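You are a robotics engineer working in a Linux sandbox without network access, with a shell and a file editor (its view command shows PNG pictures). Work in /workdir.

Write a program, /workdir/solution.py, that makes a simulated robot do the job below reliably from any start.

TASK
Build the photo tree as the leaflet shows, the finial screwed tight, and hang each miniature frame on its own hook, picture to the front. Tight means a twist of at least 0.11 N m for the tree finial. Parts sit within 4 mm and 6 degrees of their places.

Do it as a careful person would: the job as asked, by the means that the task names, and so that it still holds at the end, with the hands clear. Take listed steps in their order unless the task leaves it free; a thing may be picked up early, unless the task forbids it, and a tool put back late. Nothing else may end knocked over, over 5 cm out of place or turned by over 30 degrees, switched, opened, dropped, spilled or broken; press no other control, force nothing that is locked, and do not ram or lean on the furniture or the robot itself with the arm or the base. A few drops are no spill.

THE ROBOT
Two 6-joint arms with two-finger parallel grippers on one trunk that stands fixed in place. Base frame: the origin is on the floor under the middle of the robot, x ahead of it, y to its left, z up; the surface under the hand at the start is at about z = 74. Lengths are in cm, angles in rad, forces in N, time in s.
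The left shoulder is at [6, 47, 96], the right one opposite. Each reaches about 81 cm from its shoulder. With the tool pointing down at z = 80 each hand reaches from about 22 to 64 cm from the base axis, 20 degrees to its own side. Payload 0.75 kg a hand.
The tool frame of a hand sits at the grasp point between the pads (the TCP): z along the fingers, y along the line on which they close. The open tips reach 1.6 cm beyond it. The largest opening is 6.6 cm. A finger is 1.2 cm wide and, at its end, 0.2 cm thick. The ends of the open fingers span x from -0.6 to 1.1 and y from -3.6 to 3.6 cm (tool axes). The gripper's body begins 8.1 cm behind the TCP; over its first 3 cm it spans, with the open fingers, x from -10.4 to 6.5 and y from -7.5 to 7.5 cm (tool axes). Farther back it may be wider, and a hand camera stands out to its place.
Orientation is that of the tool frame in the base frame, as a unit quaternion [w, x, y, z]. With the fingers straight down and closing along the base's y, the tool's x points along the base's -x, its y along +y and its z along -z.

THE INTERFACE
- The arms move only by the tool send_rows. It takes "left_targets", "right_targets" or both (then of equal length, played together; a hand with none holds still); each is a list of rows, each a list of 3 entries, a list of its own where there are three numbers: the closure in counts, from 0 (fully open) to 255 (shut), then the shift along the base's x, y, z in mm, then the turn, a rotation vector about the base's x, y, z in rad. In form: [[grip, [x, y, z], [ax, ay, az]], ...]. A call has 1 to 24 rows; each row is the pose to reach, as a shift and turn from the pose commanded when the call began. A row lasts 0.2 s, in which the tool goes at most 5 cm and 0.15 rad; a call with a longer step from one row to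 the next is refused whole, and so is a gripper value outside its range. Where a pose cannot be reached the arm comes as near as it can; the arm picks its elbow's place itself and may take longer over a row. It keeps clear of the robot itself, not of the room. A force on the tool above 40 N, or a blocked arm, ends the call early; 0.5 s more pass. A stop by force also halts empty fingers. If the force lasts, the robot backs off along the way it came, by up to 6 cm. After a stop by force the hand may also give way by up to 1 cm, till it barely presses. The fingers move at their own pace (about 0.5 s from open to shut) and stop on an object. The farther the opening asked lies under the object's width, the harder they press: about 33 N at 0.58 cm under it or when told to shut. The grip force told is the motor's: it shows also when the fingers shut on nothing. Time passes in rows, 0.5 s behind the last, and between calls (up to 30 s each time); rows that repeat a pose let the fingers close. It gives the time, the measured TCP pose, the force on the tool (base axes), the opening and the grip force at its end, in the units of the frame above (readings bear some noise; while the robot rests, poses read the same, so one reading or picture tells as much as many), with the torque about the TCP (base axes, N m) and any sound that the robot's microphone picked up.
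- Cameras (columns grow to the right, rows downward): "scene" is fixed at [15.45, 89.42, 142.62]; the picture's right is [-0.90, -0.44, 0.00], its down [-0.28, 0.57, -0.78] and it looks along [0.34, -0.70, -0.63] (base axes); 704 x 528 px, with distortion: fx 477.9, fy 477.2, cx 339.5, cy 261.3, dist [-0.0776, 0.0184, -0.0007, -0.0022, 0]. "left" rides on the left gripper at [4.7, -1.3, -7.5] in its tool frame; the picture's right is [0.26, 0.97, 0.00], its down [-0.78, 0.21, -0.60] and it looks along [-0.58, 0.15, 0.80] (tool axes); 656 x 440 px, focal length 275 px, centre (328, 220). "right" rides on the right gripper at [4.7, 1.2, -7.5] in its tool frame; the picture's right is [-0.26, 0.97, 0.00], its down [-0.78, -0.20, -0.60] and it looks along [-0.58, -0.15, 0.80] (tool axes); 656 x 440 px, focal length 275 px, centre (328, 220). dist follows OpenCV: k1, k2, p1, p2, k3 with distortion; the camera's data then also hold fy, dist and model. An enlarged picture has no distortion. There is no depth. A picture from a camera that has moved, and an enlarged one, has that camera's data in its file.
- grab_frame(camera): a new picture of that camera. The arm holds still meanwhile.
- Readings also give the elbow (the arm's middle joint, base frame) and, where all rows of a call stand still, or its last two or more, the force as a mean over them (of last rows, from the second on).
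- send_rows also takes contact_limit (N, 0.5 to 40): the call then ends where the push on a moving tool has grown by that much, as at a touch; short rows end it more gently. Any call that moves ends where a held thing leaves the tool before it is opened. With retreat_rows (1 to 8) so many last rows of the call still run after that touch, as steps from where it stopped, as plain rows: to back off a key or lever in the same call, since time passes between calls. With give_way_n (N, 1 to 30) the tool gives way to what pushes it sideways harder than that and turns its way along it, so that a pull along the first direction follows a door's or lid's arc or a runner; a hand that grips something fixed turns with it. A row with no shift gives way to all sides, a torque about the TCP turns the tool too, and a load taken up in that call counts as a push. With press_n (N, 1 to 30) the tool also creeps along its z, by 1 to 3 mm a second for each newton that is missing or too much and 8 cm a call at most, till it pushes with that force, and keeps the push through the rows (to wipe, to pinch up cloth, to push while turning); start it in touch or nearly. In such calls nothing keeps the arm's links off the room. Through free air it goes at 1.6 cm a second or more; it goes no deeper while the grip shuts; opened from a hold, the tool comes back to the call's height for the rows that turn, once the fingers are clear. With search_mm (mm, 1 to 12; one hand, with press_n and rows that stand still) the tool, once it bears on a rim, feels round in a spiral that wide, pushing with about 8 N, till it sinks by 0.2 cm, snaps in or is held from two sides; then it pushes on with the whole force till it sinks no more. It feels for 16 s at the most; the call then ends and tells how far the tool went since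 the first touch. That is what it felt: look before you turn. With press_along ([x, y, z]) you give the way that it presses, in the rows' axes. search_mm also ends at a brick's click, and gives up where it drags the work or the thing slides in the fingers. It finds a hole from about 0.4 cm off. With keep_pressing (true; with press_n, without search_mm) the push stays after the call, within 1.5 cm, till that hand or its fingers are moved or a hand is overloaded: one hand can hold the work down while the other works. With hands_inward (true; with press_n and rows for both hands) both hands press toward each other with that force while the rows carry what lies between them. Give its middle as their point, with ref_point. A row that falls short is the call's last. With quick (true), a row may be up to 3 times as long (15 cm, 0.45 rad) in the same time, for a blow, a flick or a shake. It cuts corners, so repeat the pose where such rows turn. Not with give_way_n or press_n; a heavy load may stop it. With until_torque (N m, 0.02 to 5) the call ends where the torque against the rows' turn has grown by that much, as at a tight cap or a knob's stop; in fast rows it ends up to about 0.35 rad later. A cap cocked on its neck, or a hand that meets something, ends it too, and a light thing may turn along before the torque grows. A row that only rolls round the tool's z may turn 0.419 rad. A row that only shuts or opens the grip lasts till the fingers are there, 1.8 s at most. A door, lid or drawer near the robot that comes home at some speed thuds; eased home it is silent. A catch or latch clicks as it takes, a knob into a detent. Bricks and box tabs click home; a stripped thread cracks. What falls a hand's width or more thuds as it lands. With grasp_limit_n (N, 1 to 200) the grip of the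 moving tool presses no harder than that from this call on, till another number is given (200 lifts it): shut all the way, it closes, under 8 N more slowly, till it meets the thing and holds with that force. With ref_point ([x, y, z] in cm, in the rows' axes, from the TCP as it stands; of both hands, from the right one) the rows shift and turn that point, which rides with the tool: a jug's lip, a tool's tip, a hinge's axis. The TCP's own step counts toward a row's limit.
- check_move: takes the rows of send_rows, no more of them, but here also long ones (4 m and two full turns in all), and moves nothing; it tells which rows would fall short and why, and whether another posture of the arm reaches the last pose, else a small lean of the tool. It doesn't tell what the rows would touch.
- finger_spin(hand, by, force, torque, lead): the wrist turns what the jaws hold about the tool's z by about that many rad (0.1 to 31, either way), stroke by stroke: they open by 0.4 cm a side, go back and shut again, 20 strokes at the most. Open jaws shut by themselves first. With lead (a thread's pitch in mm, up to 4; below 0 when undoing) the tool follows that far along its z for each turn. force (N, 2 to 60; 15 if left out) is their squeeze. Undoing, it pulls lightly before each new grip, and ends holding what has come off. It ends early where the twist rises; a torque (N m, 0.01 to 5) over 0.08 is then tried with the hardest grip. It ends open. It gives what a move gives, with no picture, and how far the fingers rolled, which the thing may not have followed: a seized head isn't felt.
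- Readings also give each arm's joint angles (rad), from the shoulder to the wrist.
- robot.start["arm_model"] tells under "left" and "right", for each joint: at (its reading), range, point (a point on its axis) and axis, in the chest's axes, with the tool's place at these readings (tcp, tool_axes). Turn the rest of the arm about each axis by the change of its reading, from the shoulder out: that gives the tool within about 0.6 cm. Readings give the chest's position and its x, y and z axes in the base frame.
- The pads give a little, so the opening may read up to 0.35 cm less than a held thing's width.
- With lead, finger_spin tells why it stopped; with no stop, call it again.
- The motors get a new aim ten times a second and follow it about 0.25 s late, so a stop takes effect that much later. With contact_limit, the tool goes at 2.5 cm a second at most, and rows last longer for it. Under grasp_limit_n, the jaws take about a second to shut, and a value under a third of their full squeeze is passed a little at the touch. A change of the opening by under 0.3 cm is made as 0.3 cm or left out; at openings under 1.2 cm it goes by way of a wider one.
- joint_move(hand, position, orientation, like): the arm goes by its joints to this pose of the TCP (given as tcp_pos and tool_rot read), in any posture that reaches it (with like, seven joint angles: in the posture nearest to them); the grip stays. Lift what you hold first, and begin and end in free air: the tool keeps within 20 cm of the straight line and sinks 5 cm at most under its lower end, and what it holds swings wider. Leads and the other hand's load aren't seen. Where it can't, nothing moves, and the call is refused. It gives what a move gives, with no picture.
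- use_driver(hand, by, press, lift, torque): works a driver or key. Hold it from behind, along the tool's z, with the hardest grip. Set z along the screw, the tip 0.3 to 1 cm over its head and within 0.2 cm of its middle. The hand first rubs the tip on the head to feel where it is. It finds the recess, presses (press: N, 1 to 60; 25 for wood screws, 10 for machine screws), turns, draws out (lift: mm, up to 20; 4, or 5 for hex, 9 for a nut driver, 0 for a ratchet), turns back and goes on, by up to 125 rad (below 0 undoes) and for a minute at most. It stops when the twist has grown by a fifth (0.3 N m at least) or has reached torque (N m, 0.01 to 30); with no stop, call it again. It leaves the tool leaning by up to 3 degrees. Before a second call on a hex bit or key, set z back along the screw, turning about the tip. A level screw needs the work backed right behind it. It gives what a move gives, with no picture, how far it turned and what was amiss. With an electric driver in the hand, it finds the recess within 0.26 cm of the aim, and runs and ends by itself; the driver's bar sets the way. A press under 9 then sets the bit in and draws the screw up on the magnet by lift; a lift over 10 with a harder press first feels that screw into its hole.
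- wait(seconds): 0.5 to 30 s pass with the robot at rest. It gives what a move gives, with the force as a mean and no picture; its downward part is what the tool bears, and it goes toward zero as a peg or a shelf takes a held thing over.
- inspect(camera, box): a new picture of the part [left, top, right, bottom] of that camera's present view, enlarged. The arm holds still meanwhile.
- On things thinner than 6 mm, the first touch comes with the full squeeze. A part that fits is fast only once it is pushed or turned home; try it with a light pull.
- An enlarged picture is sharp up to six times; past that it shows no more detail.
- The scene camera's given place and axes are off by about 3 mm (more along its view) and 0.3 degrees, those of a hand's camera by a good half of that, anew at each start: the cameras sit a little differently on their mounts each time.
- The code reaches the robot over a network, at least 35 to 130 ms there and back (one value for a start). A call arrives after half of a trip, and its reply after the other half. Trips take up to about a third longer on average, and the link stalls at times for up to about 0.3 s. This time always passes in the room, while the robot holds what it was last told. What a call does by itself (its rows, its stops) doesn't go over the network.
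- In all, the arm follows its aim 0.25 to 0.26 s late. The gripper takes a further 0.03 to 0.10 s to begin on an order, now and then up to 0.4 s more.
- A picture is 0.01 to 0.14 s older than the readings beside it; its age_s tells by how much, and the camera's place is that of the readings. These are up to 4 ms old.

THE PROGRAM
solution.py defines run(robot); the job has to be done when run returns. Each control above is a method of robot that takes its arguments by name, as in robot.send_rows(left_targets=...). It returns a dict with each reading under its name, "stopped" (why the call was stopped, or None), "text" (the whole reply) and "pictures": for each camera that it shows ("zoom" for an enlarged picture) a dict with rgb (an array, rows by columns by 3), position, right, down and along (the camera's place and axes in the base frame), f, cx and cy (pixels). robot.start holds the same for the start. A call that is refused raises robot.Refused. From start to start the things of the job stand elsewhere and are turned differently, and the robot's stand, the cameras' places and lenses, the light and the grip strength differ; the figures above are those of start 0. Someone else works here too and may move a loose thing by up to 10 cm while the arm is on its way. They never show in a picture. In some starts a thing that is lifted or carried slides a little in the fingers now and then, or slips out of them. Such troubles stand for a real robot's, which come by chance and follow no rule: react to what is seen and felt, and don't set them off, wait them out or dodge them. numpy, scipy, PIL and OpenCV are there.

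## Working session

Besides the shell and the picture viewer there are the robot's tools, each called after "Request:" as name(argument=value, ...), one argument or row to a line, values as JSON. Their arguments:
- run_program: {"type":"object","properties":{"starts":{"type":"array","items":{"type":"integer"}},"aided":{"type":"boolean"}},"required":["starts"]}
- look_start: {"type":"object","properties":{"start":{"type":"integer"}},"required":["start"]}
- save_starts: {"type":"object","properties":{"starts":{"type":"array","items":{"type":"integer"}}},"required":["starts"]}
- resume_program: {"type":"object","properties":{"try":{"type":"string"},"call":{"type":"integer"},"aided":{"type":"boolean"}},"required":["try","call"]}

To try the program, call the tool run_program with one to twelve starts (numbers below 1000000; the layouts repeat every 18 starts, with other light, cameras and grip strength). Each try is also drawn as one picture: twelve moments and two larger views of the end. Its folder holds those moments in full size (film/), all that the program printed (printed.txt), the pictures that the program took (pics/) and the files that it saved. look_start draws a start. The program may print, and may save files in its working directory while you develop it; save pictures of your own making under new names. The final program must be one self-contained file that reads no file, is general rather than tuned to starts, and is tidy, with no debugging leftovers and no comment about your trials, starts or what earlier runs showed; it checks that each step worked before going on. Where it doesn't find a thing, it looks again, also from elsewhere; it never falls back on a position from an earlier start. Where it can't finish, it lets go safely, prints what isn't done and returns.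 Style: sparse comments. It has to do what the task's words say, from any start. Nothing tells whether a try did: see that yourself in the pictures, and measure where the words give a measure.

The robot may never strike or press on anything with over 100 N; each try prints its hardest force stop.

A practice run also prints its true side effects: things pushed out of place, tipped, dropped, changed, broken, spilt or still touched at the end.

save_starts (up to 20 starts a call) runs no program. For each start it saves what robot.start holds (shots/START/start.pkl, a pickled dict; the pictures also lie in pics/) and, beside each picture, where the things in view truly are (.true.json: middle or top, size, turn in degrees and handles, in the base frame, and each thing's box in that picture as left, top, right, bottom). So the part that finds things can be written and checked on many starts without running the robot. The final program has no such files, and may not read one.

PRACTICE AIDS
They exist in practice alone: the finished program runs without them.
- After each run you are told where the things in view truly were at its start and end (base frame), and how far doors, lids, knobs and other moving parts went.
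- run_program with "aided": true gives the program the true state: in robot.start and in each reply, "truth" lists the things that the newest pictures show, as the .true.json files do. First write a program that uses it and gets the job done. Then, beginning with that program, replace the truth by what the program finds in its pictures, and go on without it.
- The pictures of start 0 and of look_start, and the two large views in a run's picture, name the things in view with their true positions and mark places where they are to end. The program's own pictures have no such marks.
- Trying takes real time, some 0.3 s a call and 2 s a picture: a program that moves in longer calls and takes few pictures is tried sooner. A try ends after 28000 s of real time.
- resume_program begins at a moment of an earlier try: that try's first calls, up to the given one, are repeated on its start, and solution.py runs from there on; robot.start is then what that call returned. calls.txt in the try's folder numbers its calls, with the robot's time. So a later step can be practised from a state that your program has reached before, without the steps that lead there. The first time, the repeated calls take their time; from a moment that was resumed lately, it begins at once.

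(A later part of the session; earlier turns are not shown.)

```bash
cd /workdir; cat src/c_parts.py src/d_state.py
```

```text
# ---------------------------------------------------------------- the kit and the hands

KNOTS = {"long": ((4.11, 0.82), (11.23, 2.38), (14.0, 2.6)),
         "middle": ((3.08, 0.8), (7.76, 2.38), (9.5, 2.6)),
         "short": ((2.09, 0.73), (4.24, 2.38), (5.0, 2.6))}
TRUNK_TOP, HUB_TOP, FOOT_TOP, BOARD_TOP, BAIL_TOP = 6.3, 1.2, 2.0, 0.6, 7.85
SLOT_Y, SLOT_DEPTH = -4.2, 0.8
TRUNK_SPOTS = {"lower trunk": (9.5, 3.5), "upper trunk": (9.5, 10.5), "threaded trunk": (9.5, -3.5)}
SEATS = {"long": (-10, 0), "middle": (-4, 4), "short": (2, 8.5)}
HOLDERS = grid((1.05, 9.57), (-8.33, 0, 8.33))[:, ::-1]
PLATE_SPOT = (0, -7.5)
# From the leaflet: each frame's branch and side (-1 is left, seen from the front).
HOOKS = {"red": ("long", -1), "blue": ("long", 1), "green": ("middle", -1), "yellow": ("middle", 1),
         "white": ("short", -1), "purple": ("short", 1)}
# What each piece of the stem goes onto, at what height, and how deep.
STACK = {"lower trunk": ("foot", FOOT_TOP, 1.6), "long": ("lower trunk", TRUNK_TOP, 2.8),
         "upper trunk": ("lower trunk", TRUNK_TOP + HUB_TOP, 1.6), "middle": ("upper trunk", TRUNK_TOP, 2.8),
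         "threaded trunk": ("upper trunk", TRUNK_TOP + HUB_TOP, 1.6), "short": ("threaded trunk", TRUNK_TOP, 2.2)}
ORDER = [*STACK, "plate", "finial", *HOOKS]


def tenon(z0, z1):
    square = grid((-1, 1), (-1, 1))
    rings = ((0.45, z0), (0.45, z1 - 0.2), (0.31, z1))
    return Solid(np.vstack([np.c_[square * r, np.full(4, z)] for r, z in rings]), "brass")


def trunk_model(threaded):
    wood = [drum(0, 2.0, 1.094, 1.093, "bark", ends=(True, False)),
            drum(2.0, 3.9, 1.093, 0.978, "bark", ends=(False, False)),
            drum(3.9, TRUNK_TOP, 0.978, 1.086, "bark", ends=(False, True))]
    stud = [tenon(TRUNK_TOP, 7.47), drum(7.47, 8.47, 0.29, 0.29, "steel", 16, (False, True))]
    return Model(wood + (stud if threaded else [tenon(TRUNK_TOP, 9.1)]), rectangle(0.98, 0.98, 0 * Z, -Z))


def branch_model(knots):
    solids = [box((2.19, 2.19, HUB_TOP), Z * HUB_TOP / 2, "iron")]
    for side in (-1, 1):
        x, z = side * knots[-1][0], knots[-1][1]
        solids += wire([(side * 0.9, 0, 0.6)] + [(side * a, 0, b) for a, b in knots], 0.345, "iron")
        solids += wire([(x, 0, z), (x, -2.2, z), (x, -2.6, z + 0.5)], 0.19, "brass")
    return Model(solids, rectangle(0.98, 0.98, Z * HUB_TOP) + rectangle(0.98, 0.98, 0 * Z, -Z))


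def frame_model(colour):
    bail = [(-0.8, 0, 5.8), (-1.0, 0, 6.87), (0, 0, BAIL_TOP), (1.0, 0, 6.87), (0.8, 0, 5.8)]
    return Model([box((5.2, 0.94, 5.8), Z * 2.9, colour)] + wire(bail, 0.12, "brass"),
                 rectangle(4.05, 4.65, np.array([0, -0.47, 2.9]), -Y))


def board_model(depth, blocks):
    solids = [box(size, (x, y, BOARD_TOP + size[2] / 2), "wood") for size, (x, y) in blocks]
    return Model([box((25, depth, BOARD_TOP), Z * BOARD_TOP / 2, "wood")] + solids, spacing=0.7)


FOOT = Model([lathe(((6.99, 0), (6.99, 1.86), (6.85, FOOT_TOP)), "marble", 72), tenon(FOOT_TOP, 3.6)],
             rectangle(6.12, 0.48, np.array([0, SLOT_Y, FOOT_TOP])))
FINIAL = Model([drum(0, 1.11, 0.8, 0.8, "brass", ends=(True, False)),
                lathe(((0.8, 1.11), (1.29, 1.49), (1.29, 2.54), (0.7, 3.0)), "brass", 32)], spacing=0.3)
PLATE = Model([box((6.0, 0.36, 2.8), Z * 1.4, "brass")])
PLAIN_TRUNK, THREADED_TRUNK = trunk_model(False), trunk_model(True)
BRANCHES = {name: branch_model(knots) for name, knots in KNOTS.items()}
FRAMES = {colour: frame_model(colour) for colour in HOOKS}
BRANCH_BOARD = board_model(31, [((1.55, 1.55, 1.2), at) for at in SEATS.values()])
FRAME_BOARD = board_model(24, [((6.4, 2.2, 0.97), at) for at in HOLDERS] + [((7.2, 1.6, 0.8), PLATE_SPOT)])

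FINGER = np.array([[.81, 0, 1.65], [-.17, 0, 1.62], [.81, .19, 1.65], [-.17, .19, 1.62],
                   [2.3, .52, -4], [-2.6, .67, -5], [1.92, 2.72, -4], [-2.6, 3.0, -5]])
KNUCKLE = np.array([[x, y, z] for y in (0.6, 2.9) for x, z in (
    (2.0, -3.9), (2.7, -4.3), (3.0, -5.0), (2.8, -5.7), (2.0, -8.1), (-3.6, -8.1), (-3.0, -4.6))])
PINCH = np.array([0.32, 0.0, 1.15])
OPEN = 6.59
PALM = [box((6.6, 15.0, 3.0), (0.2, 0, -9.6), "hand", drawn=False),
        box((7.0, 7.0, 8.0), (0, 0, -14.5), "hand", drawn=False),
        box((8.4, 5.2, 6.0), (-6.2, 0, -11.1), "hand", drawn=False)]


@lru_cache(maxsize=None)
def finger_model(opening):
    return Model([Solid((shape + Y * opening / 2) * (1, side, 1), "hand", creases=False, drawn=shape is FINGER)
                  for side in (-1, 1) for shape in (FINGER, KNUCKLE)], spacing=0.8)


@lru_cache(maxsize=None)
def palm_model(side):
    return Model(PALM + [box((3.2, 2.4, 2.6), (5.0, -1.35 * side, -8.2), "hand", drawn=False)], spacing=1.2)


LINK = Model([drum(-4, 36, 4.5, 4.5, "hand", 8, drawn=False)])
PLATFORM = Model([box((45, 126, 23), (-5.2, 0, 71.5), "hand", drawn=False)])
TABLE_TOP = Model([box((122, 74, 14), (0, 37, -7), "table", drawn=False)])
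# The space behind the frame board, where the leaflet leans, from the middle of the table's front edge.
LEAFLET = Model([Solid(np.array([(x, y, z) for x in (-6, 61) for y, z in ((39, 0), (74, 0), (50, 28), (74, 28))]),
                       "mark", drawn=False)])


# ---------------------------------------------------------------- what is known, and how well

class Belief:
    """One Kalman filter over the poses of all things and the hidden errors of arms and cameras."""

    def __init__(self):
        self.nodes, self.cov = [], np.zeros((0, 0))

    def add(self, node, sigma):
        self.nodes.append(node)
        self.cov = block_diag(self.cov, np.diag(np.square(sigma)))
        return slice(len(self.cov) - len(sigma), len(self.cov))

    def root(self):
        power, axes = np.linalg.eigh(self.cov)
        return axes * np.sqrt(np.maximum(power, 0))

    def nudge(self, d):
        for node in self.nodes:
            node.nudge(d[node.at])

    def fade(self, at, keep, sigma):
        self.cov[at] *= keep
        self.cov[:, at] *= keep
        self.cov[at, at] += np.diag(np.square(sigma))


def spread(across, up, lean, spin):
    return np.array([across, across, up, lean * DEG, lean * DEG, spin * DEG])


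class Thing:
    """A part or a camera. Its pose is kept relative to what carries it."""

    def __init__(self, belief, name, model, parent, local, sigma):
        self.belief, self.name, self.model, self.parent, self.local = belief, name, model, parent, local
        self.at, self.white = belief.add(self, sigma), None

    @property
    def T(self):
        return self.parent.T @ self.local if self.parent else self.local

    def axes(self):
        return adjoint(pose(self.T[:3, 3], self.parent.T if self.parent else None))

    def jacobian(self):
        """The twist about the base's origin that a change of the filter's state gives to this thing."""
        J = self.parent.jacobian() if self.parent else np.zeros((6, len(self.belief.cov)))
        J[:, self.at] += self.axes()
        return J

    def nudge(self, d):
        self.local = nudged(self.local, d)

    def put(self, parent, local, sigma):
        self.parent, self.local = parent, local
        self.belief.fade(self.at, 0, sigma)

    def loosen(self, sigma, pivot=None):
        """Add doubt, along the carrier's axes; it may have turned about the pivot, a point of the carrier."""
        A = (np.eye(6) if pivot is None else adjoint(pose(pivot - self.local[:3, 3]))) * sigma
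        self.belief.cov[self.at, self.at] += A @ A.T

    def pass_to(self, parent, sigma):
        """Change the carrier, keeping the pose and what is known of it."""
        J = self.jacobian() - (parent.jacobian() if parent else 0)
        self.parent, self.local = parent, inv(parent.T) @ self.T if parent else self.T
        F = np.eye(J.shape[1])
        F[self.at] = np.linalg.solve(self.axes(), J)
        self.belief.cov = F @ self.belief.cov @ F.T
        self.loosen(sigma)

    def doubt(self, other, point):
        """Standard deviation, in the worst direction, of one of its points relative to another thing."""
        J = np.c_[np.eye(3), -skew(apply(self.T, point))] @ (self.jacobian() - other.jacobian())
        return np.sqrt(np.linalg.eigvalsh(J @ self.belief.cov @ J.T)[-1])
```

```bash
cd /workdir; cat src/e_vision.py src/e_wide.py
```

```text
# ---------------------------------------------------------------- fitting models to pictures

OPPONENT = np.array([[1 / 3, 1 / 3, 1 / 3], [0.8, -0.8, 0], [0.4, 0.4, -0.8]], np.float32)


def pick(image, pixels, layer=...):
    u = np.clip(pixels + 0.5, 0, np.array(image.shape[:-3:-1]) - 1).astype(int)
    return image[layer, u[..., 1], u[..., 0]]


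class Lens:
    """How a camera sees, with the models of what stands in its way."""

    def __init__(self, shot, eye, blockers=()):
        self.eye, self.T, self.f, self.blockers = eye, eye.T, shot["f"], list(blockers)
        self.middle = np.array([shot["cx"], shot["cy"]]) - 0.5
        self.size, self.barrel = np.array(shot["rgb"].shape[1::-1]), shot.get("dist", [0])[0]

    def project(self, P):
        Q = (P - self.T[:3, 3]) @ self.T[:3, :3]
        z = np.maximum(Q[..., 2], 1e-3)
        u = Q[..., :2] / z[..., None]
        if self.barrel:
            u = u * (1 + self.barrel * np.minimum(norm(u), 1) ** 2)[..., None]
        return u * self.f + self.middle, z

    def rays(self, pixels):
        pixels = np.asarray(pixels, float)
        return np.concatenate([(pixels - self.middle) / self.f, np.ones_like(pixels[..., :1])], -1) @ self.T[:3, :3].T

    def shows(self, P, things=()):
        u, z = self.project(P)
        seen = (z > 2) & (u > 4).all(1) & (u < self.size - 5).all(1)
        for model, T, grow in self.blockers + [(t.model, t.T, 0.0) for t in things]:
            if seen.any():
                seen[seen] = ~model.hides(apply(inv(T), self.T[:3, 3]), apply(inv(T), P[seen]), grow)
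        return seen


class Picture(Lens):
    def __init__(self, shot, eye, blockers):
        super().__init__(shot, eye, blockers)
        self.rgb = shot["rgb"]
        smooth = cv2.GaussianBlur(self.rgb.astype(np.float32), (0, 0), 0.8) @ OPPONENT.T
        grain = np.median(norm(smooth[::3, 2::3] - smooth[::3, :-2:3])) / 2
        self.image = smooth / max(grain, 0.3)

    @lru_cache(maxsize=8)
    def edge_maps(self, shrink):
        """Edge strength by direction, eight of them, on a shrunk and softened picture."""
        image = cv2.resize(self.image, None, fx=1 / shrink, fy=1 / shrink, interpolation=cv2.INTER_AREA)
        gx, gy = (cv2.Sobel(image, cv2.CV_32F, *d) / 8 for d in ((1, 0), (0, 1)))
        maps = []
        for angle in np.arange(8) * np.pi / 8:
            c, s = np.cos(angle), np.sin(angle)
            g = np.maximum(norm(gx * c + gy * s) - 2 * norm(gy * c - gx * s), 0).astype(np.float32)
            g = cv2.dilate(g * g / (g * g + 16), np.ones((3, 3)))
            maps.append(np.pad(cv2.GaussianBlur(g, (0, 0), 1.2), 1))
        return np.array(maps)

    def edge_score(self, pixels, normals, shrink):
        way = np.round(np.arctan2(normals[..., 1], normals[..., 0]) * 8 / np.pi).astype(int) % 8
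        return pick(self.edge_maps(shrink), (pixels + 0.5) / shrink + 0.5, way)


class Sight:
    """Points along the edges of one thing that a picture should show."""

    def __init__(self, picture, thing, things, step=5):
        self.picture, self.thing, T = picture, thing, thing.T
        P, along, _ = thing.model.edges_from(apply(inv(T), picture.T[:3, 3]), step / picture.f)
        seen = picture.shows(apply(T, P), things)
        self.P = P[seen]
        self.u = picture.project(apply(T, self.P))[0]
        self.tangent = unit(picture.project(apply(T, self.P + 0.01 * along[seen]))[0] - self.u)
        self.normal = self.tangent[:, ::-1] * (1, -1)
        self.match = np.zeros(len(self.P))

    def slopes(self, directions):
        """How far the points move along these picture directions, per twist of the thing about its origin."""
        picture, T = self.picture, self.thing.T
        W = apply(T, self.P)
        u, z = picture.project(W)
        g = np.c_[directions * picture.f, -((u - picture.middle) * directions).sum(1)] / z[:, None]
        g = g @ picture.T[:3, :3].T
        return np.c_[g, np.cross(W - T[:3, 3], g)]

    def chain(self):
        return adjoint(pose(-self.thing.T[:3, 3])) @ (self.thing.jacobian() - self.picture.eye.jacobian())

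    def probe(self, reach):
        """Candidate edges on the normal through each point."""
        steps = np.arange(-reach - 2, reach + 3)
        profile = 0
        for slide in (-2, 0, 2):
            at = ((self.u + slide * self.tangent)[:, None] + steps[:, None] * self.normal[:, None]).astype(np.float32)
            profile += cv2.remap(self.picture.image, at, None, cv2.INTER_LINEAR, borderMode=cv2.BORDER_REPLICATE) / 3
        g = norm(profile[:, 2:] - profile[:, :-2]) / 2
        before, here, after = g[:, :-2], g[:, 1:-1], g[:, 2:]
        self.strength = np.where((here >= before) & (here > after) & (here > 1.2), here ** 2 / (here ** 2 + 9), 0)
        self.offset = steps[2:-2] + np.clip((before - after) / np.minimum(2 * (before + after) - 4 * here, -1e-6), -.5, .5)

    def evidence(self, width):
        """Information on the thing's twist, capped by what the model's own errors allow."""
        u = self.picture.project(apply(self.thing.T, self.P))[0]
        miss = self.offset - ((u - self.u) * self.normal).sum(1)[:, None]
        weight = self.strength * np.exp(-0.5 * (miss / width) ** 2)
        best = np.arange(len(u)), weight.argmax(1)
        self.match, J = weight[best], self.slopes(self.normal)
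        weighted = J.T * self.match / (2 * max(width, 1.0) ** 2)
        A, g = weighted @ J, weighted @ miss[best]
        centre = apply(self.thing.T, self.P.mean(0))
        ray = centre - self.picture.T[:3, 3]
        move = adjoint(pose(centre - self.thing.T[:3, 3]))
        floor = move @ block_diag(np.eye(3) * 0.01 ** 2 + np.outer(ray, ray) * 0.005 ** 2, np.eye(3) * 0.003 ** 2) @ move.T
        cap = np.linalg.inv(np.eye(6) + A @ floor)
        return cap @ A, cap @ g


def sights_of(picture, targets, things, step=5):
    picture.T = picture.eye.T
    return [s for s in (Sight(picture, t, things, step) for t in targets) if len(s.P) >= 6]


def lock_on(picture, sights, root):
    """Coarse alignment: the draw from the present doubt that lays the most model edges on picture edges."""
    motion = np.concatenate([np.stack([s.slopes(np.tile(d, (len(s.P), 1))) for d in np.eye(2)], 1) @ (s.chain() @ root)
                             for s in sights])
    some = RANDOM.permutation(len(motion))[:400]
    motion, u, normal = motion[some], *(np.vstack([getattr(s, a) for s in sights])[some] for a in ("u", "normal"))
    _, size, modes = np.linalg.svd(motion.reshape(2 * len(some), -1) / np.sqrt(len(some)), full_matrices=False)
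    n = min(int((size > 1.5).sum()), 8)
    if not n:
        return np.zeros(len(root)), 3 * size[0] + 2
    flat = (motion @ modes[:n].T).reshape(-1, n).T
    shrink = int(np.clip(size[0] / 7, 1, 5))
    draws = RANDOM.normal(size=(4000, n)) * 1.2
    draws[0] = 0
    for jitter in (5, 3.5, 2.5, 1.5, 1, 0):
        score = picture.edge_score(u + (draws @ flat).reshape(len(draws), -1, 2), normal, shrink).mean(1)
        best = draws[np.argsort(0.003 * (draws ** 2).sum(1) - score)[:30]]
        noise = RANDOM.normal(size=(800, n)) * np.minimum(jitter * shrink / size[:n], 0.8)
        draws = np.vstack([best, best[RANDOM.integers(30, size=800)] + noise])
    return best[0] @ modes[:n], 4.0 * shrink + 2


def fit(belief, picture, targets, things, least=0.3):
    """Update the belief from one picture. Returns how well each target's edges were found, from 0 to 1."""
    sights = sights_of(picture, targets, things)
    if not sights:
        return {}
    root = belief.root()
    y, reach = lock_on(picture, sights, root)
    belief.nudge(root @ y)
    for reach in (reach, max(reach / 2, 4), 4, 3):
        sights = sights_of(picture, targets, things)
        for s in sights:
            s.probe(int(reach) + 1)
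        chains = [s.chain() @ root for s in sights]
        for width in np.maximum(reach * np.array([0.5, 0.35, 0.25]), 1.0):
            H, pull = np.eye(len(y)), -y
            for s, chain in zip(sights, chains):
                A, g = s.evidence(width)
                if s.match.mean() > least or reach > 3:
                    H += chain.T @ A @ chain
                    pull = pull + chain.T @ g
            d = np.linalg.solve(H, pull)
            belief.nudge(root @ d)
            picture.T, y = picture.eye.T, y + d
    belief.cov = root @ np.linalg.solve(H, root.T)
    return {s.thing: s for s in sights}


# ---------------------------------------------------------------- searching a picture for a part

class Search:
    """Scores poses of a model by the edges and colours of one picture, leaving out what known things cover."""

    def __init__(self, picture, things, area):
        self.picture, self.area, self.maps = picture, area, {}
        self.eye = picture.T[:3, 3]
        self.scale = picture.f / np.median(norm(area[picture.shows(area)] - self.eye))
        tall = [(t.model, t.T, 0) for t in things if t.kind not in ("board", "foot")]
        self.free = self.uncovered(picture.blockers + tall + [(PLATFORM, np.eye(4), 0)])
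        rgb = cv2.GaussianBlur(picture.rgb.astype(np.float32), (0, 0), 0.8)
        floor = np.c_[area[:, :2], np.full(len(area), TABLE)]
        bare = pick(rgb.transpose(2, 0, 1), picture.project(floor[picture.shows(floor, things)])[0]).T
        bare = bare[np.argsort(bare.sum(1))]
        if len(bare) > 40 or picture.eye.white is None:
            picture.eye.white = np.median(bare[len(bare) // 2:], 0) if len(bare) else rgb.mean((0, 1))
        r, g, b = np.moveaxis(rgb / picture.eye.white, -1, 0)
        bright = (r + g + b) / 3 + 0.1
        self.tint = np.stack([np.log(bright), (r - g) / bright, ((r + g) / 2 - b) / bright], -1)

    def uncovered(self, shapes):
        free = np.ones(self.picture.size[::-1], np.uint8)
        for model, T, _ in shapes:
            for solid in model.solids:
                u, z = self.picture.project(apply(T, solid.points if len(solid.points) > 8 else solid.surface(5)))
                if (z > 0.5).sum() > 2:
                    cv2.fillConvexPoly(free, cv2.convexHull(np.clip(u[z > 0.5], -9999, 9999).astype(np.int32)), 0)
        free[[0, -1]] = free[:, [0, -1]] = 0
        return cv2.erode(free, np.ones((3, 3)), iterations=int(0.15 * self.scale) + 1)

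    @lru_cache(maxsize=16)
    def chance(self, stuff):
        """Per pixel, the chance that it shows this stuff rather than table, board or anything else."""
        odds = {name: np.exp(-0.5 * (((self.tint - STUFFS[name][:3]) / STUFFS[name][3:]) ** 2).sum(-1)) / np.prod(STUFFS[name][3:])
                for name in {stuff, "table", "wood"}}
        return (odds[stuff] / (sum(odds.values()) + 8)).astype(np.float32)

    @lru_cache(maxsize=4)
    def layers(self, model, grow):
        plain = np.array([self.chance(list(STUFFS)[k]) for k in np.unique(model.stuff)])
        return plain, np.array([cv2.GaussianBlur(cv2.dilate(layer, np.ones((2 * grow + 1,) * 2)), (0, 0), 0.5 + grow / 2) for layer in plain])

    def score(self, model, T, slop, every=1):
        """From 0 to 1 for each pose; `slop` is how far off, in cm, an edge may be."""
        R, p = T[:, :3, :3].astype(np.float32), T[:, None, :3, 3].astype(np.float32)
        view = ((self.eye - p - (R @ model.centre)[:, None]) @ R)[:, 0] @ VIEWS.T
        P, along, out, stuff = (column[:, ::every][view.argmax(1)] for column in model.contours)
        u, ahead, beside = (self.picture.project(Q @ R.transpose(0, 2, 1) + p)[0] for Q in (P, P + along, P + out))
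        edge = self.picture.edge_score(u, (ahead - u)[..., ::-1] * (1, -1), max(round(slop * self.scale / 2.5), 1))
        plain, grown = self.layers(model, int(slop * self.scale * 0.6 + 0.5))
        layer = np.searchsorted(np.unique(model.stuff), stuff)
        inside = pick(grown, u - 0.15 * (beside - u), layer)
        outside = pick(plain, u + (0.2 + 1.2 * slop) * (beside - u), layer) * out.any(-1)
        seen = pick(self.free, u)
        unseen = np.maximum(0.8 - seen.mean(1), 0)
        return ((seen * (edge + inside * (1 - outside)) / 2).mean(1) + 0.3 * unseen) / (seen.mean(1) + unseen)

    def guesses(self, model, rests, yaws, count):
        """These resting poses, turned and moved so that a point of the outline meets the border of a patch of its stuff."""
        main = np.bincount(model.contours[3].ravel()).argmax()
        blob = (self.chance(list(STUFFS)[main]) > 0.5).astype(np.uint8)
        rays = self.picture.rays(np.argwhere((blob > cv2.erode(blob, None)) & (self.free > 0))[:, ::-1])
        spots = self.eye + rays * ((TABLE + 1.5 - self.eye[2]) / np.minimum(rays[:, 2:], -1e-3))
        rays = rays[cKDTree(self.area[:, :2]).query(spots[:, :2])[0] < 4]
        if not len(rays):
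            return np.array(rests)
        rays, T = RANDOM.choice(rays, count), RANDOM.choice(rests, count)
        R = Rotation.from_rotvec(np.outer(RANDOM.uniform(*yaws, count) * DEG, Z)).as_matrix() @ T[:, :3, :3]
        view, k = (-(rays[:, None] @ R)[:, 0] @ VIEWS.T).argmax(1), RANDOM.integers(64, size=count)
        point = (R @ model.contours[0][view, k, :, None])[..., 0]
        T[:, :3, :3], T[:, :3, 3] = R, self.eye - point + rays * ((TABLE + T[:, 2, 3] + point[:, 2] - self.eye[2]) / rays[:, 2])[:, None]
        return T[model.contours[3][view, k] == main]


def climb(searches, model, T, slop, loose):
    """Improve the most promising of these poses. Returns those at distinct places with their scores, best first."""
    def rate(poses, slop, every=1):
        return np.mean([search.score(model, poses, slop, every) for search in searches], 0)

    T = T[np.argsort(-rate(T, slop, 4))[:1200]]
    T = T[np.argsort(-rate(T, slop))[:100]]
    lever = np.array([norm(np.cross(model.points - model.centre, axis)).max() for axis in np.eye(3)])
    up, lowest = T[:, 2, :3], T[:, 2, 3] + (T[:, 2, :3] @ model.points[::5].T).min(1)
    for slop, keep in ((slop, 50), (slop * 0.6, 25), (slop * 0.35, 20), (slop * 0.2, 20)):
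        for _ in range(7):
            d = RANDOM.normal(size=(len(T), 12, 6)) * np.linspace(0, slop, 12)[:, None] / np.r_[1, 1, 1, lever]
            d *= 1 if loose else np.array([1, 1, 0, 0, 0, 1])
            step = np.tile(np.eye(4), (len(T), 12, 1, 1))
            step[..., :3, :3] = Rotation.from_rotvec(d[..., 3:].reshape(-1, 3)).as_matrix().reshape(len(T), 12, 3, 3)
            step[..., :3, 3] = d[..., :3] + model.centre - step[..., :3, :3] @ model.centre
            tries = T[:, None] @ step
            floats = tries[..., 2, 3] + (tries[..., 2, :3] @ model.points[::5].T).min(-1) - lowest[:, None]
            score = rate(tries.reshape(-1, 4, 4), slop).reshape(len(T), 12)
            score -= 0.01 * floats ** 2 + 0.15 * norm(tries[..., 2, :3] - up[:, None]) ** 2
            T, score = tries[np.arange(len(T)), score.argmax(1)], score.max(1)
        T, score, up, lowest = (column[np.argsort(-score)[:keep]] for column in (T, score, up, lowest))
    centres = T[:, :3] @ np.r_[model.centre, 1]
    return [(T[i], score[i]) for i in range(len(T)) if (norm(centres[:i] - centres[i]) > 2).all()]
```

```bash
cd /workdir; cat src/f_arm.py src/g_site.py
```

```text
# ---------------------------------------------------------------- the arms

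UPPER, ELBOW_OFFSET, FORE, WRIST = 30.0, 5.955, 30.0, 19.97
LOW = np.array([-1.6, -1.7, 0.36, -2.95, -1.72, -2.95])
HIGH = np.array([2.2, 1.15, 2.95, 2.95, 2.12, 2.95])
LEVER = np.array([45.0, 50.0, 35.0, 12.0, 20.0, 8.0])
DOWN = np.diag([-1.0, 1, -1, 1])
COUNTS = ((0, 0.99, 1.9, 3.51, 4.99, OPEN), (255, 215, 180, 120, 60, 0))


def about_y(a):
    c, s = np.cos(a), np.sin(a)
    return np.array([[c, 0, s], [0, 1, 0], [-s, 0, c]])


def about_z(a):
    c, s = np.cos(a), np.sin(a)
    return np.array([[c, -s, 0], [s, c, 0], [0, 0, 1]])


def facing(yaw, pitch):
    """Fingers down, then leaned by `pitch` degrees toward the heading `yaw`."""
    return turn(Z, yaw) @ turn(Y, -pitch) @ DOWN


class Linkage:
    """The nominal kinematics of one arm."""

    def __init__(self, side):
        self.side, self.shoulder = side, np.array([6.0, 47.0 * side, 96.0])

    def chain(self, q):
        """The tool's pose, and a point and the direction of each joint's axis."""
        R1 = about_z(-self.side * q[0])
        R3 = R1 @ about_y(q[1] + q[2])
        R4 = R3 @ about_z(-self.side * q[3])
        R6 = R4 @ about_y(q[4]) @ about_z(-self.side * q[5])
        elbow = self.shoulder + R1 @ about_y(q[1]) @ (ELBOW_OFFSET, 0, UPPER)
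        wrist = elbow + FORE * R3[:, 2]
        points = np.array([self.shoulder, self.shoulder, elbow, wrist, wrist, wrist])
        axes = np.array([-self.side * Z, R1[:, 1], R1[:, 1], -self.side * R3[:, 2], R4[:, 1], -self.side * R6[:, 2]])
        return pose(wrist + WRIST * R6[:, 2], R6), points, axes

    def angles(self, T):
        """For each tool pose the two postures with the elbow up, the wrist bent either way; NaN out of reach."""
        x, y, h = np.moveaxis(T[..., :3, 3] - WRIST * T[..., :3, 2] - self.shoulder, -1, 0)
        r, upper = np.hypot(x, y), np.hypot(UPPER, ELBOW_OFFSET)
        cos = (r * r + h * h - upper ** 2 - FORE ** 2) / (2 * upper * FORE)
        bend = np.arccos(np.where(abs(cos) < 1, cos, np.nan))
        heading, lead = np.arctan2(y, x), np.arctan2(ELBOW_OFFSET, UPPER)
        lift = np.arctan2(r, h) - np.arctan2(FORE * np.sin(bend), upper + FORE * cos)
        c, s, cp, sp = np.cos(heading), np.sin(heading), np.cos(lift + bend), np.sin(lift + bend)
        forearm = np.stack([np.stack(v, -1) for v in ((c * cp, s * cp, -sp), (-s, c, 0 * c), (c * sp, s * sp, cp))], -2)
        M = forearm @ T[..., :3, :3]
        roll, spin = np.arctan2(M[..., 1, 2], M[..., 0, 2]), np.arctan2(M[..., 2, 1], -M[..., 2, 0])
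        q = np.stack([-self.side * heading, lift - lead, bend + lead, -self.side * roll,
                      np.arccos(np.clip(M[..., 2, 2], -1, 1)), -self.side * spin], -1)
        return np.stack([q, q * (1, 1, 1, 1, -1, 1) - np.copysign((0, 0, 0, np.pi, 0, np.pi), q)], -2)

    def strain(self, T):
        """A cost for working in these postures. It grows toward the joints' limits and toward a straight wrist."""
        q = self.angles(T)
        room = np.minimum(q - LOW, HIGH - q)
        room[..., 4] = np.minimum(room[..., 4], abs(q[..., 4]) - 0.14)
        cost = (np.maximum(1 - room / (0.3, 0.3, 0.5, 0.3, 0.3, 0.3), 0) ** 2).sum(-1) * 2
        return np.where((room > 0).all(-1), cost + 0.1 * abs(q[..., 3]) + 0.1 * abs(q[..., 5]), np.inf)

    def load(self, q):
        """Gravity's torque on each joint, in N m."""
        T, points, axes = self.chain(q)
        centres = np.array([(points[1] + points[2]) / 2, (points[2] + points[3]) / 2, points[3] + 8 * T[:3, 2]])
        weights = np.array([[8, 8, 9], [8, 8, 9], [0, 8, 9], [0, 0, 9], [0, 0, 9], [0, 0, 0]]) / 100
        arm = weights @ centres - weights.sum(1)[:, None] * points
        return arm[:, 0] * axes[:, 1] - arm[:, 1] * axes[:, 0]

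    def balls(self, q):
        """Centres and radii of spheres round the links, the last three round the hand."""
        T, points, _ = self.chain(q)
        t = np.linspace(0, 1, 7)[:, None]
        centres = np.vstack([points[1] + t * (points[2] - points[1]), points[2] + t[1:] * (points[3] - points[2]),
                             apply(T, [(0, 0, -16), (-1.5, 0, -10), (0, 0, -3)])])
        return centres, np.array([7, 5, 4, 4, 4, 5, 6, 6, 5, 4.5, 4.5, 5, 4.5, 5.5, 9.5, 6])


class Arm(Linkage):
    """An arm whose joints stick, sag and read a little wrong. `T` is where its tool truly is."""

    WOBBLE = np.array([2.0, 2.5, 2.5, 4.0, 4.0, 4.0]) / 1000
    NOISE = np.array([0.5, 0.5, 0.6, 0.8, 0.8, 0.8]) / 1000

    def __init__(self, robot, belief, name):
        super().__init__(1 if name == "left" else -1)
        self.robot, self.belief, self.name = robot, belief, name
        # Joint offsets, joint flex under gravity, the shoulder's place, and what changes from move to move.
        sigma = np.r_[np.full(6, 0.03), 0, 0.002, 0.004, 0.01, 0.01, 0, np.full(3, 0.25), self.WOBBLE]
        self.error, self.at = np.zeros(len(sigma)), belief.add(self, sigma)
        self.slack, self.count, self.held = np.zeros(6), 0, None
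        self.read(robot.start)
        self.command, self.astray = self.aim(), True
        self.mount = inv(self.T) @ camera_pose(robot.start["pictures"][name])
        self.camera = Thing(belief, name, None, self, self.mount, spread(0.15, 0.15, 0.25, 0.25))
        self.fingers = Thing(belief, "fingers", None, self, np.eye(4), spread(0.02, 0.02, 0.1, 0.1))

    def read(self, reply):
        self.q = np.delete(reply[self.name + "_joint angles"], 2)
        self.opening, self.reply = reply[self.name + "_grip_width"], reply
        turned = Rotation.from_quat(np.roll(reply[self.name + "_tool_rot"], -1)).as_matrix()
        self.refine(pose(reply[self.name + "_tcp_pos"], turned), 0.5)

    def refine(self, tool, turn_weight):
        """Joint angles are rounded; the tool's pose tells them more finely."""
        T, points, axes = self.chain(self.q)
        weight = np.r_[np.full(3, 0.1), np.full(3, turn_weight)]
        J = np.vstack([np.cross(axes, T[:3, 3] - points).T, axes.T]) * weight[:, None]
        self.q = self.q + np.linalg.solve(J.T @ J + np.eye(6), J.T @ (gap(tool, T) * weight))
        self.frames = None

    def true_angles(self, q):
        return q + self.error[:6] + self.error[6:12] * self.load(q) + self.error[15:]

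    def true_chain(self, q):
        T, points, axes = self.chain(self.true_angles(q))
        return pose(self.error[12:15]) @ T, points + self.error[12:15], axes

    @property
    def T(self):
        self.frames = self.frames or self.true_chain(self.q)
        return self.frames[0]

    @property
    def bend(self):
        return int(self.true_angles(self.q)[4] < 0)

    def outline(self, eye, q=None):
        """The models that may hide things from this camera, each with its pose and a margin."""
        T, points, _ = self.true_chain(self.q if q is None else q)
        shapes = [(finger_model(round(self.opening, 1)), T, 0.15)]
        if eye is not self.camera:
            shapes.append((palm_model(self.side), T, 0.0))
            shapes += [(LINK, pointing(a, b - a), 0.0) for a, b in ((points[1], points[2]), (points[2], points[3]))]
        return shapes

    def jacobian(self):
        _, points, axes = self.frames or self.true_chain(self.q)
        screws = np.vstack([np.cross(points, axes).T, axes.T])
        J = np.zeros((6, len(self.belief.cov)))
        J[:, self.at] = np.hstack([screws, screws * self.load(self.q), np.eye(6, 3), screws])
        return J

    def nudge(self, d):
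        self.error, self.frames = self.error + d, None

    def posture(self, T, bend=None):
        """The joint readings at which the tool truly has this pose, the wrist bent as now unless told."""
        angles = self.angles(pose(-self.error[12:15]) @ T)[self.bend if bend is None else bend]
        if not ((angles > LOW - 0.1) & (angles < HIGH + 0.1)).all():
            raise Trouble(f"the {self.name} arm cannot reach there")
        q = angles
        for _ in range(2):
            q = q + angles - self.true_angles(q)
        return q

    def play(self, q):
        """Per joint: how far it hangs below its aim, and half the width of the band in which it sticks."""
        load = self.load(q)
        return (np.array([0, 2.9, 0, 0, 0, 0]) * load / 1000,
                (np.array([2.2, 8, 5.5, 1.7, 2.2, 2]) + np.array([0, 1.45, 0, 0, 0, 0]) * abs(load)) / 1000)

    def aim(self):
        return self.q - self.play(self.q)[0] + self.slack

    def moved(self, reply, aim, command):
        before = self.q
        self.read(reply)
        self.shaken(norm((self.q - before) * LEVER))
        sag = self.play(self.q)[0]
        self.command, self.slack = command, aim + sag - self.q
        if reply["stopped"] or "out of reach" in reply["text"] or abs(self.slack).max() > 0.4:
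            note("ASTRAY", self.slack, self.q, reply["stopped"] or reply["text"][-300:])  #D
            self.command, self.slack, self.astray = self.q, sag, True
            raise Stopped(reply["stopped"] or f"the {self.name} arm fell short")

    def send(self, aims, **how):
        """One call through these joint aims."""
        bias, origin = self.command - self.aim(), self.chain(self.command)[0]
        steps = [gap(self.chain(a + bias)[0], origin) for a in aims]
        rows = [[int(self.count), (10 * d[:3]).tolist(), d[3:].tolist()] for d in steps]
        self.moved(self.robot.send_rows(**{self.name + "_targets": rows}, **how), aims[-1], aims[-1] + bias)

    def swing(self, q):
        """A move by the joints. It can pass a straight wrist, and it leaves the commanded pose known."""
        aim = q - self.play(q)[0]
        T = self.chain(aim)[0]
        turned = np.roll(Rotation.from_matrix(T[:3, :3]).as_quat(), 1)
        reply = self.robot.joint_move(hand=self.name, position=T[:3, 3].tolist(), orientation=turned.tolist(),
                                      like=np.insert(aim, 2, 0).tolist())
        self.astray = False
        self.moved(reply, aim, aim)

    def drive(self, path, pace=3.0, touching=False, **how):
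        """Follow these postures, leading each joint by its play."""
        aims, q, slack, way, leg = [], self.q, self.slack, np.zeros(6), np.zeros(6)
        for goal in path:
            sag, band = self.play(goal)
            step = np.where(abs(goal - q) * LEVER > 0.012, goal - q, 0)
            now = np.sign(step)
            leg = np.where(now * way < 0, 0, leg) + abs(step)
            way = np.where(now != 0, now, way)
            slack = np.where(now != 0, now * np.maximum(0.85 * band, now * slack), slack)
            if not aims:
                aims.append(q - self.play(q)[0] + slack)
            q = q + step
            aims.append(q - sag + slack)
        aims += [aims[-1]] * 3
        while aims:
            rows, last = [], self.aim()
            while aims and len(rows) < 24:
                n, over = 1, np.inf
                while over > 1:
                    step = (aims[0] - last) / n
                    d = gap(self.chain(last + step)[0], self.chain(last)[0])
                    over = max(norm(d[:3]) / pace, norm(d[3:]) / min(0.05 * pace, 0.12), abs(step).max() / 0.15)
                    n = int(n * over) + 1 if over > 1 else n
                last = last + step
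                rows.append(last)
                aims = aims[n == 1:]
            self.send(rows, **how)
        if not touching:
            pulled = (way != 0) & (way * (q - self.q) < leg - 0.0007)
            self.slack = np.where(pulled, way * self.play(self.q)[1], self.slack)

    def line(self, T, pace=1.5, **how):
        """Move the tool straight to this pose."""
        start, d = self.T, gap(T, self.T)
        n = int(max(norm(d[:3]) / pace, norm(d[3:]) / 0.1)) + 1
        path = np.array([self.posture(nudged(start, d * i / n)) for i in range(1, n + 1)])
        if abs(np.diff(np.vstack([self.q, path]), axis=0)).max() > 0.7:
            raise Trouble(f"the {self.name} wrist would have to flip")
        self.drive(path, max(pace, 1.0) * 1.3, **how)

    def settle(self, T, within=0.1, point=PINCH, tries=6, give=(1, 1, 1), **how):
        """Bring the tool to this pose. `point` is the place on it that matters; `give` widens `within` per axis."""
        weight = 1 / np.r_[within * np.array(give), np.full(3, 0.008 + 0.05 * within)]
        for _ in range(tries):
            miss = gap(T @ pose(point), self.T @ pose(point)) * weight
            if norm(miss) < 1:
                return True
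            # Turning the shoulder or the elbow back is coarse, so the other joints make up small errors.
            _, points, axes = self.frames
            J = np.vstack([np.cross(axes, apply(self.T, point) - points).T, axes.T]) * weight[:, None]
            way = np.sign(self.slack) * (0, 1, 1, 0, 0, 0)
            fine = lsq_linear(J, miss, (np.where(way > 0, 0, -1), np.where(way < 0, 0, 1)), "bvls")
            if norm(fine.fun) < 0.7 and norm(fine.x * LEVER) < 0.8:
                self.drive([self.q + fine.x], **how)
            else:
                self.line(T, **how)
        return False

    def roll(self, angle, advance=0.0):
        """Turn the last joint, a positive angle screwing in, while the tool advances along its axis."""
        n = int(abs(angle) / 0.14) + 1
        d = self.posture(self.T @ shift(z=advance)) - self.q - self.side * angle * np.eye(6)[5]
        aims = [self.aim() + d * min(i / n, 1) for i in range(1, n + 2)]
        for i in range(0, len(aims), 24):
            self.send(aims[i:i + 24])

    def twist(self):
        """The torque, in N m, with which the hand screws in."""
        return -self.T[:3, 2] @ self.reply[self.name + "_ft_torque"]

    def slack_off(self):
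        """Stop pushing: no joint is left aiming beyond its play."""
        band = self.play(self.q)[1]
        self.send([self.aim() - self.slack + np.clip(self.slack, -0.5 * band, 0.5 * band)])

    def jaws(self, opening, **how):
        self.count = round(np.interp(opening, *COUNTS))
        self.send([self.aim()] * 2, **how)

    def shaken(self, travel):
        keep = np.exp(-travel / 15)
        wobble = slice(self.at.stop - 6, self.at.stop)
        self.error[15:] *= keep
        self.belief.fade(wobble, keep, np.hypot(self.WOBBLE * np.sqrt(1 - keep ** 2), self.NOISE * min(travel * 5, 1)))
        self.frames = None


def camera_pose(shot):
    return pose(shot["position"], Rotation.from_matrix(np.array([shot["right"], shot["down"], shot["along"]]).T).as_matrix())


# ---------------------------------------------------------------- the workplace

RESTS = np.array([(heading, -1.3, 2.75, 0, 1.1, 0) for heading in (0.7, 1.4, 0, -0.7)])
WORK_AREA = np.vstack([grid(range(28, 70, 4), range(-50, 56, 4), [77]), grid((36, 40), range(-10, 25, 4), range(76, 104, 3))])


class Room:
    """What one arm has to keep clear of, as things stand now."""

    def __init__(self, site, arm, without=()):
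        self.arm, self.table = arm, inv(site.table.T)
        things = [t for t in site.things if t not in without and t is not arm.held]
        self.clouds = [apply(t.T, t.model.cloud) for t in things]
        self.centres = np.array([apply(t.T, t.model.centre) for t in things]).reshape(-1, 3)
        self.radii = np.array([t.model.radius for t in things])
        self.coarse = np.vstack([c[::7] for c in self.clouds] + [np.zeros(3)])
        self.slabs = [(TABLE_TOP, shift(z=-10 * bool(site.lost)) @ self.table), (LEAFLET, self.table), (PLATFORM, np.eye(4))]
        other = site.other(arm)
        self.other = other.balls(other.true_angles(other.q))

    def to_things(self, model, T, limit):
        near = np.flatnonzero(norm(self.centres - apply(T, model.centre)) < self.radii + model.radius + limit)
        return model.clearance(apply(inv(T), np.vstack([self.clouds[i] for i in near])), limit) if len(near) else limit

    def clearance(self, model, T, limit):
        to_slabs = min(slab.clearance(apply(back @ T, model.cloud), limit) for slab, back in self.slabs)
        return min(self.to_things(model, T, limit), to_slabs)

    def body(self, angles, limit):
        """Clearance of the palm and the links in this posture."""
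        centres, radii = self.arm.balls(angles)
        to_other = (cdist(centres, self.other[0]) - radii[:, None] - self.other[1]).min() - 2
        centres, radii = centres[5:-3], radii[5:-3]
        to_things = (cdist(centres, self.coarse).min(1) - radii).min()
        to_slabs = min((slab.depth(apply(back, centres)) - radii).min() for slab, back in self.slabs)
        palm = self.clearance(palm_model(self.arm.side), self.arm.chain(angles)[0], limit)
        return min(palm, to_other, to_things, to_slabs)

    def freedom(self, angles, opening, limit=2.0):
        """Clearance of the whole arm with what it holds."""
        T, held = self.arm.chain(angles)[0], self.arm.held
        least = min(self.body(angles, limit), self.clearance(finger_model(round(opening, 1)), T, limit))
        if held:
            inset = apply(self.table @ T @ held.local, held.model.centre)[1]
            least = min(least, self.clearance(held.model, T @ held.local, limit), max(inset / 2, 0.3))
        return least

    def route(self, start, goal, opening):
        """Postures that lead freely from one posture to another, found by growing a tree from each end."""
        ends = np.array([start, goal])
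        tight = np.array([self.freedom(q, opening) for q in ends])

        def advance(a, b):
            n = int(norm((b - a) * LEVER) / 1.2) + 1
            for i in range(1, n + 1):
                q = a + (b - a) * i / n
                needed = min(1.5, (tight - 0.2 - 0.15 * abs(tight) + 0.12 * norm((ends - q) * LEVER)).min())
                if self.freedom(q, opening) < needed:
                    return a + (b - a) * (i - 1) / n
            return b

        def grow(tree, target):
            branch = tree[norm((np.array([path[-1] for path in tree]) - target) * LEVER).argmin()]
            tree.append(branch + [advance(branch[-1], target)])
            return tree[-1]

        trees = [[[start]], [[goal]]]
        for k in range(1500):
            near = grow(trees[k % 2], self.detour(ends, min(3 + k / 10, 14)) if k else goal)
            far = grow(trees[1 - k % 2], near[-1])
            if far[-1] is near[-1]:
                path, out = (near + far[-2::-1])[::1 - 2 * (k % 2)], [start]
                while path:
                    i = next((i for i in range(len(path) - 1, 0, -1) if advance(out[-1], path[i]) is path[i]), 0)
                    out, path = out + [path[i]], path[i + 1:]
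                return out[1:]
        raise Trouble(f"no free way for the {self.arm.name} arm")

    def detour(self, ends, scatter):
        while True:
            q = ends[0] + (ends[1] - ends[0]) * np.clip(RANDOM.uniform(-0.7, 1.7), 0, 1)
            T = self.arm.chain(q)[0]
            away = Z * RANDOM.uniform(-0.3, 2) - T[:3, 2] * RANDOM.uniform(0, 1)
            T = nudged(T, scatter * (np.r_[away, 0, 0, 0] + RANDOM.normal(size=6) * spread(0.6, 0.3, 1.5, 3)))
            options = self.arm.angles(T)[np.isfinite(self.arm.strain(T))]
            if len(options):
                return options[norm(options - q).argmin()]


class Site:
    """The robot, its cameras and the things whose places are known."""

    def __init__(self, robot):
        self.robot, self.belief, self.things, self.lost = robot, Belief(), [], []
        self.arms = self.left, self.right = [Arm(robot, self.belief, name) for name in ("left", "right")]
        shot = robot.start["pictures"]["scene"]
        self.scene = Thing(self.belief, "scene", None, None, camera_pose(shot), spread(0.35, 0.35, 0.3, 0.3))
        self.lenses = {name: Lens(robot.start["pictures"][name], eye)
                       for name, eye in (("scene", self.scene), ("left", self.left.camera), ("right", self.right.camera))}
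        self.table = Thing(self.belief, "table", None, None, pose((20, 0, TABLE)) @ turn(Z, -90), np.zeros(6))
        self.choose_rests(WORK_AREA)

    def other(self, arm):
        return self.right if arm is self.left else self.left

    def add(self, kind, name, model):
        """A thing whose place is not known yet."""
        thing = Thing(self.belief, name, model, None, np.eye(4), np.zeros(6))
        thing.kind, thing.berth = kind, None
        self.lost.append(thing)
        return thing

    def lose(self, thing):
        if thing in self.things:
            self.things.remove(thing)
            self.lost.append(thing)

    def place(self, thing, parent, local, sigma, berth=None):
        thing.put(parent, local, sigma)
        thing.berth = berth
        if thing in self.lost:
            self.lost.remove(thing)
            self.things.append(thing)

    def lens(self, eye):
        """The camera's plain view as it is now, without taking a picture."""
        lens = self.lenses[eye.name]
        lens.T, lens.blockers = eye.T, [shape for arm in self.arms for shape in arm.outline(eye)]
        return lens

    def shoot(self, eye, points=None, margin=0.6):
        """A picture: the whole view, or one enlarged round these points. None if they are out of view."""
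        lens = self.lens(eye)
        middle, size = lens.size / 2, lens.size
        if points is not None:
            u, z = lens.project(points)
            if not ((z > 2) & (u > 0).all(1) & (u < size).all(1)).any():
                return None
            low, high = np.clip(u[z > 2].min(0), 0, size), np.clip(u[z > 2].max(0), 0, size)
            size = size * np.clip(((high - low + 2 * margin * lens.f / z[z > 2].mean()) / size).max(), 1 / 6, 1)
            middle = np.clip((low + high) / 2, size / 2, lens.size - size / 2)
        if points is None and eye is not self.scene:
            shot = self.robot.grab_frame(camera=eye.name)["pictures"][eye.name]
        else:
            corners = np.r_[middle - size / 2, middle + size / 2].round().astype(int).tolist()
            shot = self.robot.inspect(camera=eye.name, box=corners)["pictures"]["zoom"]
        if eye.parent:
            eye.parent.refine(camera_pose(shot) @ inv(eye.parent.mount), 4)
        return Picture(shot, eye, lens.blockers)

    def look(self, eye, points=None, margin=0.6, without=()):
        """Take a picture and fit all known things to it. Returns the sights of those in view."""
        picture = self.shoot(eye, points, margin)
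        things = [t for t in self.things if t not in without]
        return fit(self.belief, picture, things, things) if picture else {}

    def go(self, arm, goal, opening=None):
        """Move the arm by a free way to these joint readings."""
        if arm.astray:
            arm.swing(arm.q)
        path = Room(self, arm).route(arm.true_angles(arm.q), arm.true_angles(goal), max(opening or 0, arm.opening))
        path = [q - (arm.true_angles(q) - q) for q in path[:-1]] + [goal]
        if opening:
            arm.count = round(np.interp(opening, *COUNTS))
        legs = []
        for a, b in zip([arm.q] + path, path):
            if a[4] * b[4] < 0:
                ends = np.sort(np.clip((np.array([-0.25, 0.25]) - a[4]) / (b[4] - a[4]), 0, 1))
                before, a = a + (b - a) * ends[:, None]
                arm.drive(legs + [before])
                arm.swing(a)
                legs = []
            legs += [b, b]
        slow = min(2.0 / (norm((goal - a) * LEVER) + 1e-6), 0.5)
        arm.drive(legs[:-2] + [goal + (a - goal) * slow * k for k in (1, 0.3, 0)])

    def travel(self, arm, T, later=(), opening=None):
        """Move the tool to this pose, in a posture that suits the later poses too."""
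        cost = np.minimum(arm.strain(np.array([T, *later])), 20).max(0) + 0.15 * norm(arm.angles(T) - arm.q)
        self.go(arm, arm.posture(T, cost.argmin()), opening)

    def gaze(self, target, distance, arms=None, heading=None):
        """Bring a hand's camera to look down at the target between its fingers. Returns that camera, if any can."""
        options = []
        for arm, (yaw, pitch) in itertools.product(arms or self.arms, grid(range(-180, 180, 20), range(-25, 36, 10))):
            R, ray = facing(yaw, pitch), apply(arm.camera.local, distance * unit(np.array([0, -0.3, 1])))
            T = pose(target - R[:3, :3] @ ray, R)
            aside = 0 if heading is None else abs(wrap(yaw - heading)) / 30
            options.append((arm.strain(T)[0] + abs(pitch + 5) / 20 + aside, arm, T))
        for cost, arm, T in sorted(options, key=lambda option: option[0])[:40]:
            room = Room(self, arm)
            room.other = self.other(arm).balls(self.other(arm).rest)
            if cost < 20 and room.freedom(arm.angles(T)[0], OPEN) > 1.9:
                self.park(self.other(arm))
                self.go(arm, arm.posture(T, 0), OPEN)
                return arm.camera

    def choose_rests(self, points):
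        """Let each arm rest, folded, where it hides the fewest of these points from the scene camera."""
        lens = self.lens(self.scene)
        for arm in self.arms:
            scores = []
            for q in RESTS:
                lens.blockers = arm.outline(self.scene, q)
                scores.append(lens.shows(points).mean() - 0.01 * abs(q[0] - 0.7))
            arm.rest = RESTS[np.argmax(scores)]

    def park(self, arm):
        if abs(arm.q - arm.rest).max() > 0.15:
            self.go(arm, arm.rest)
```

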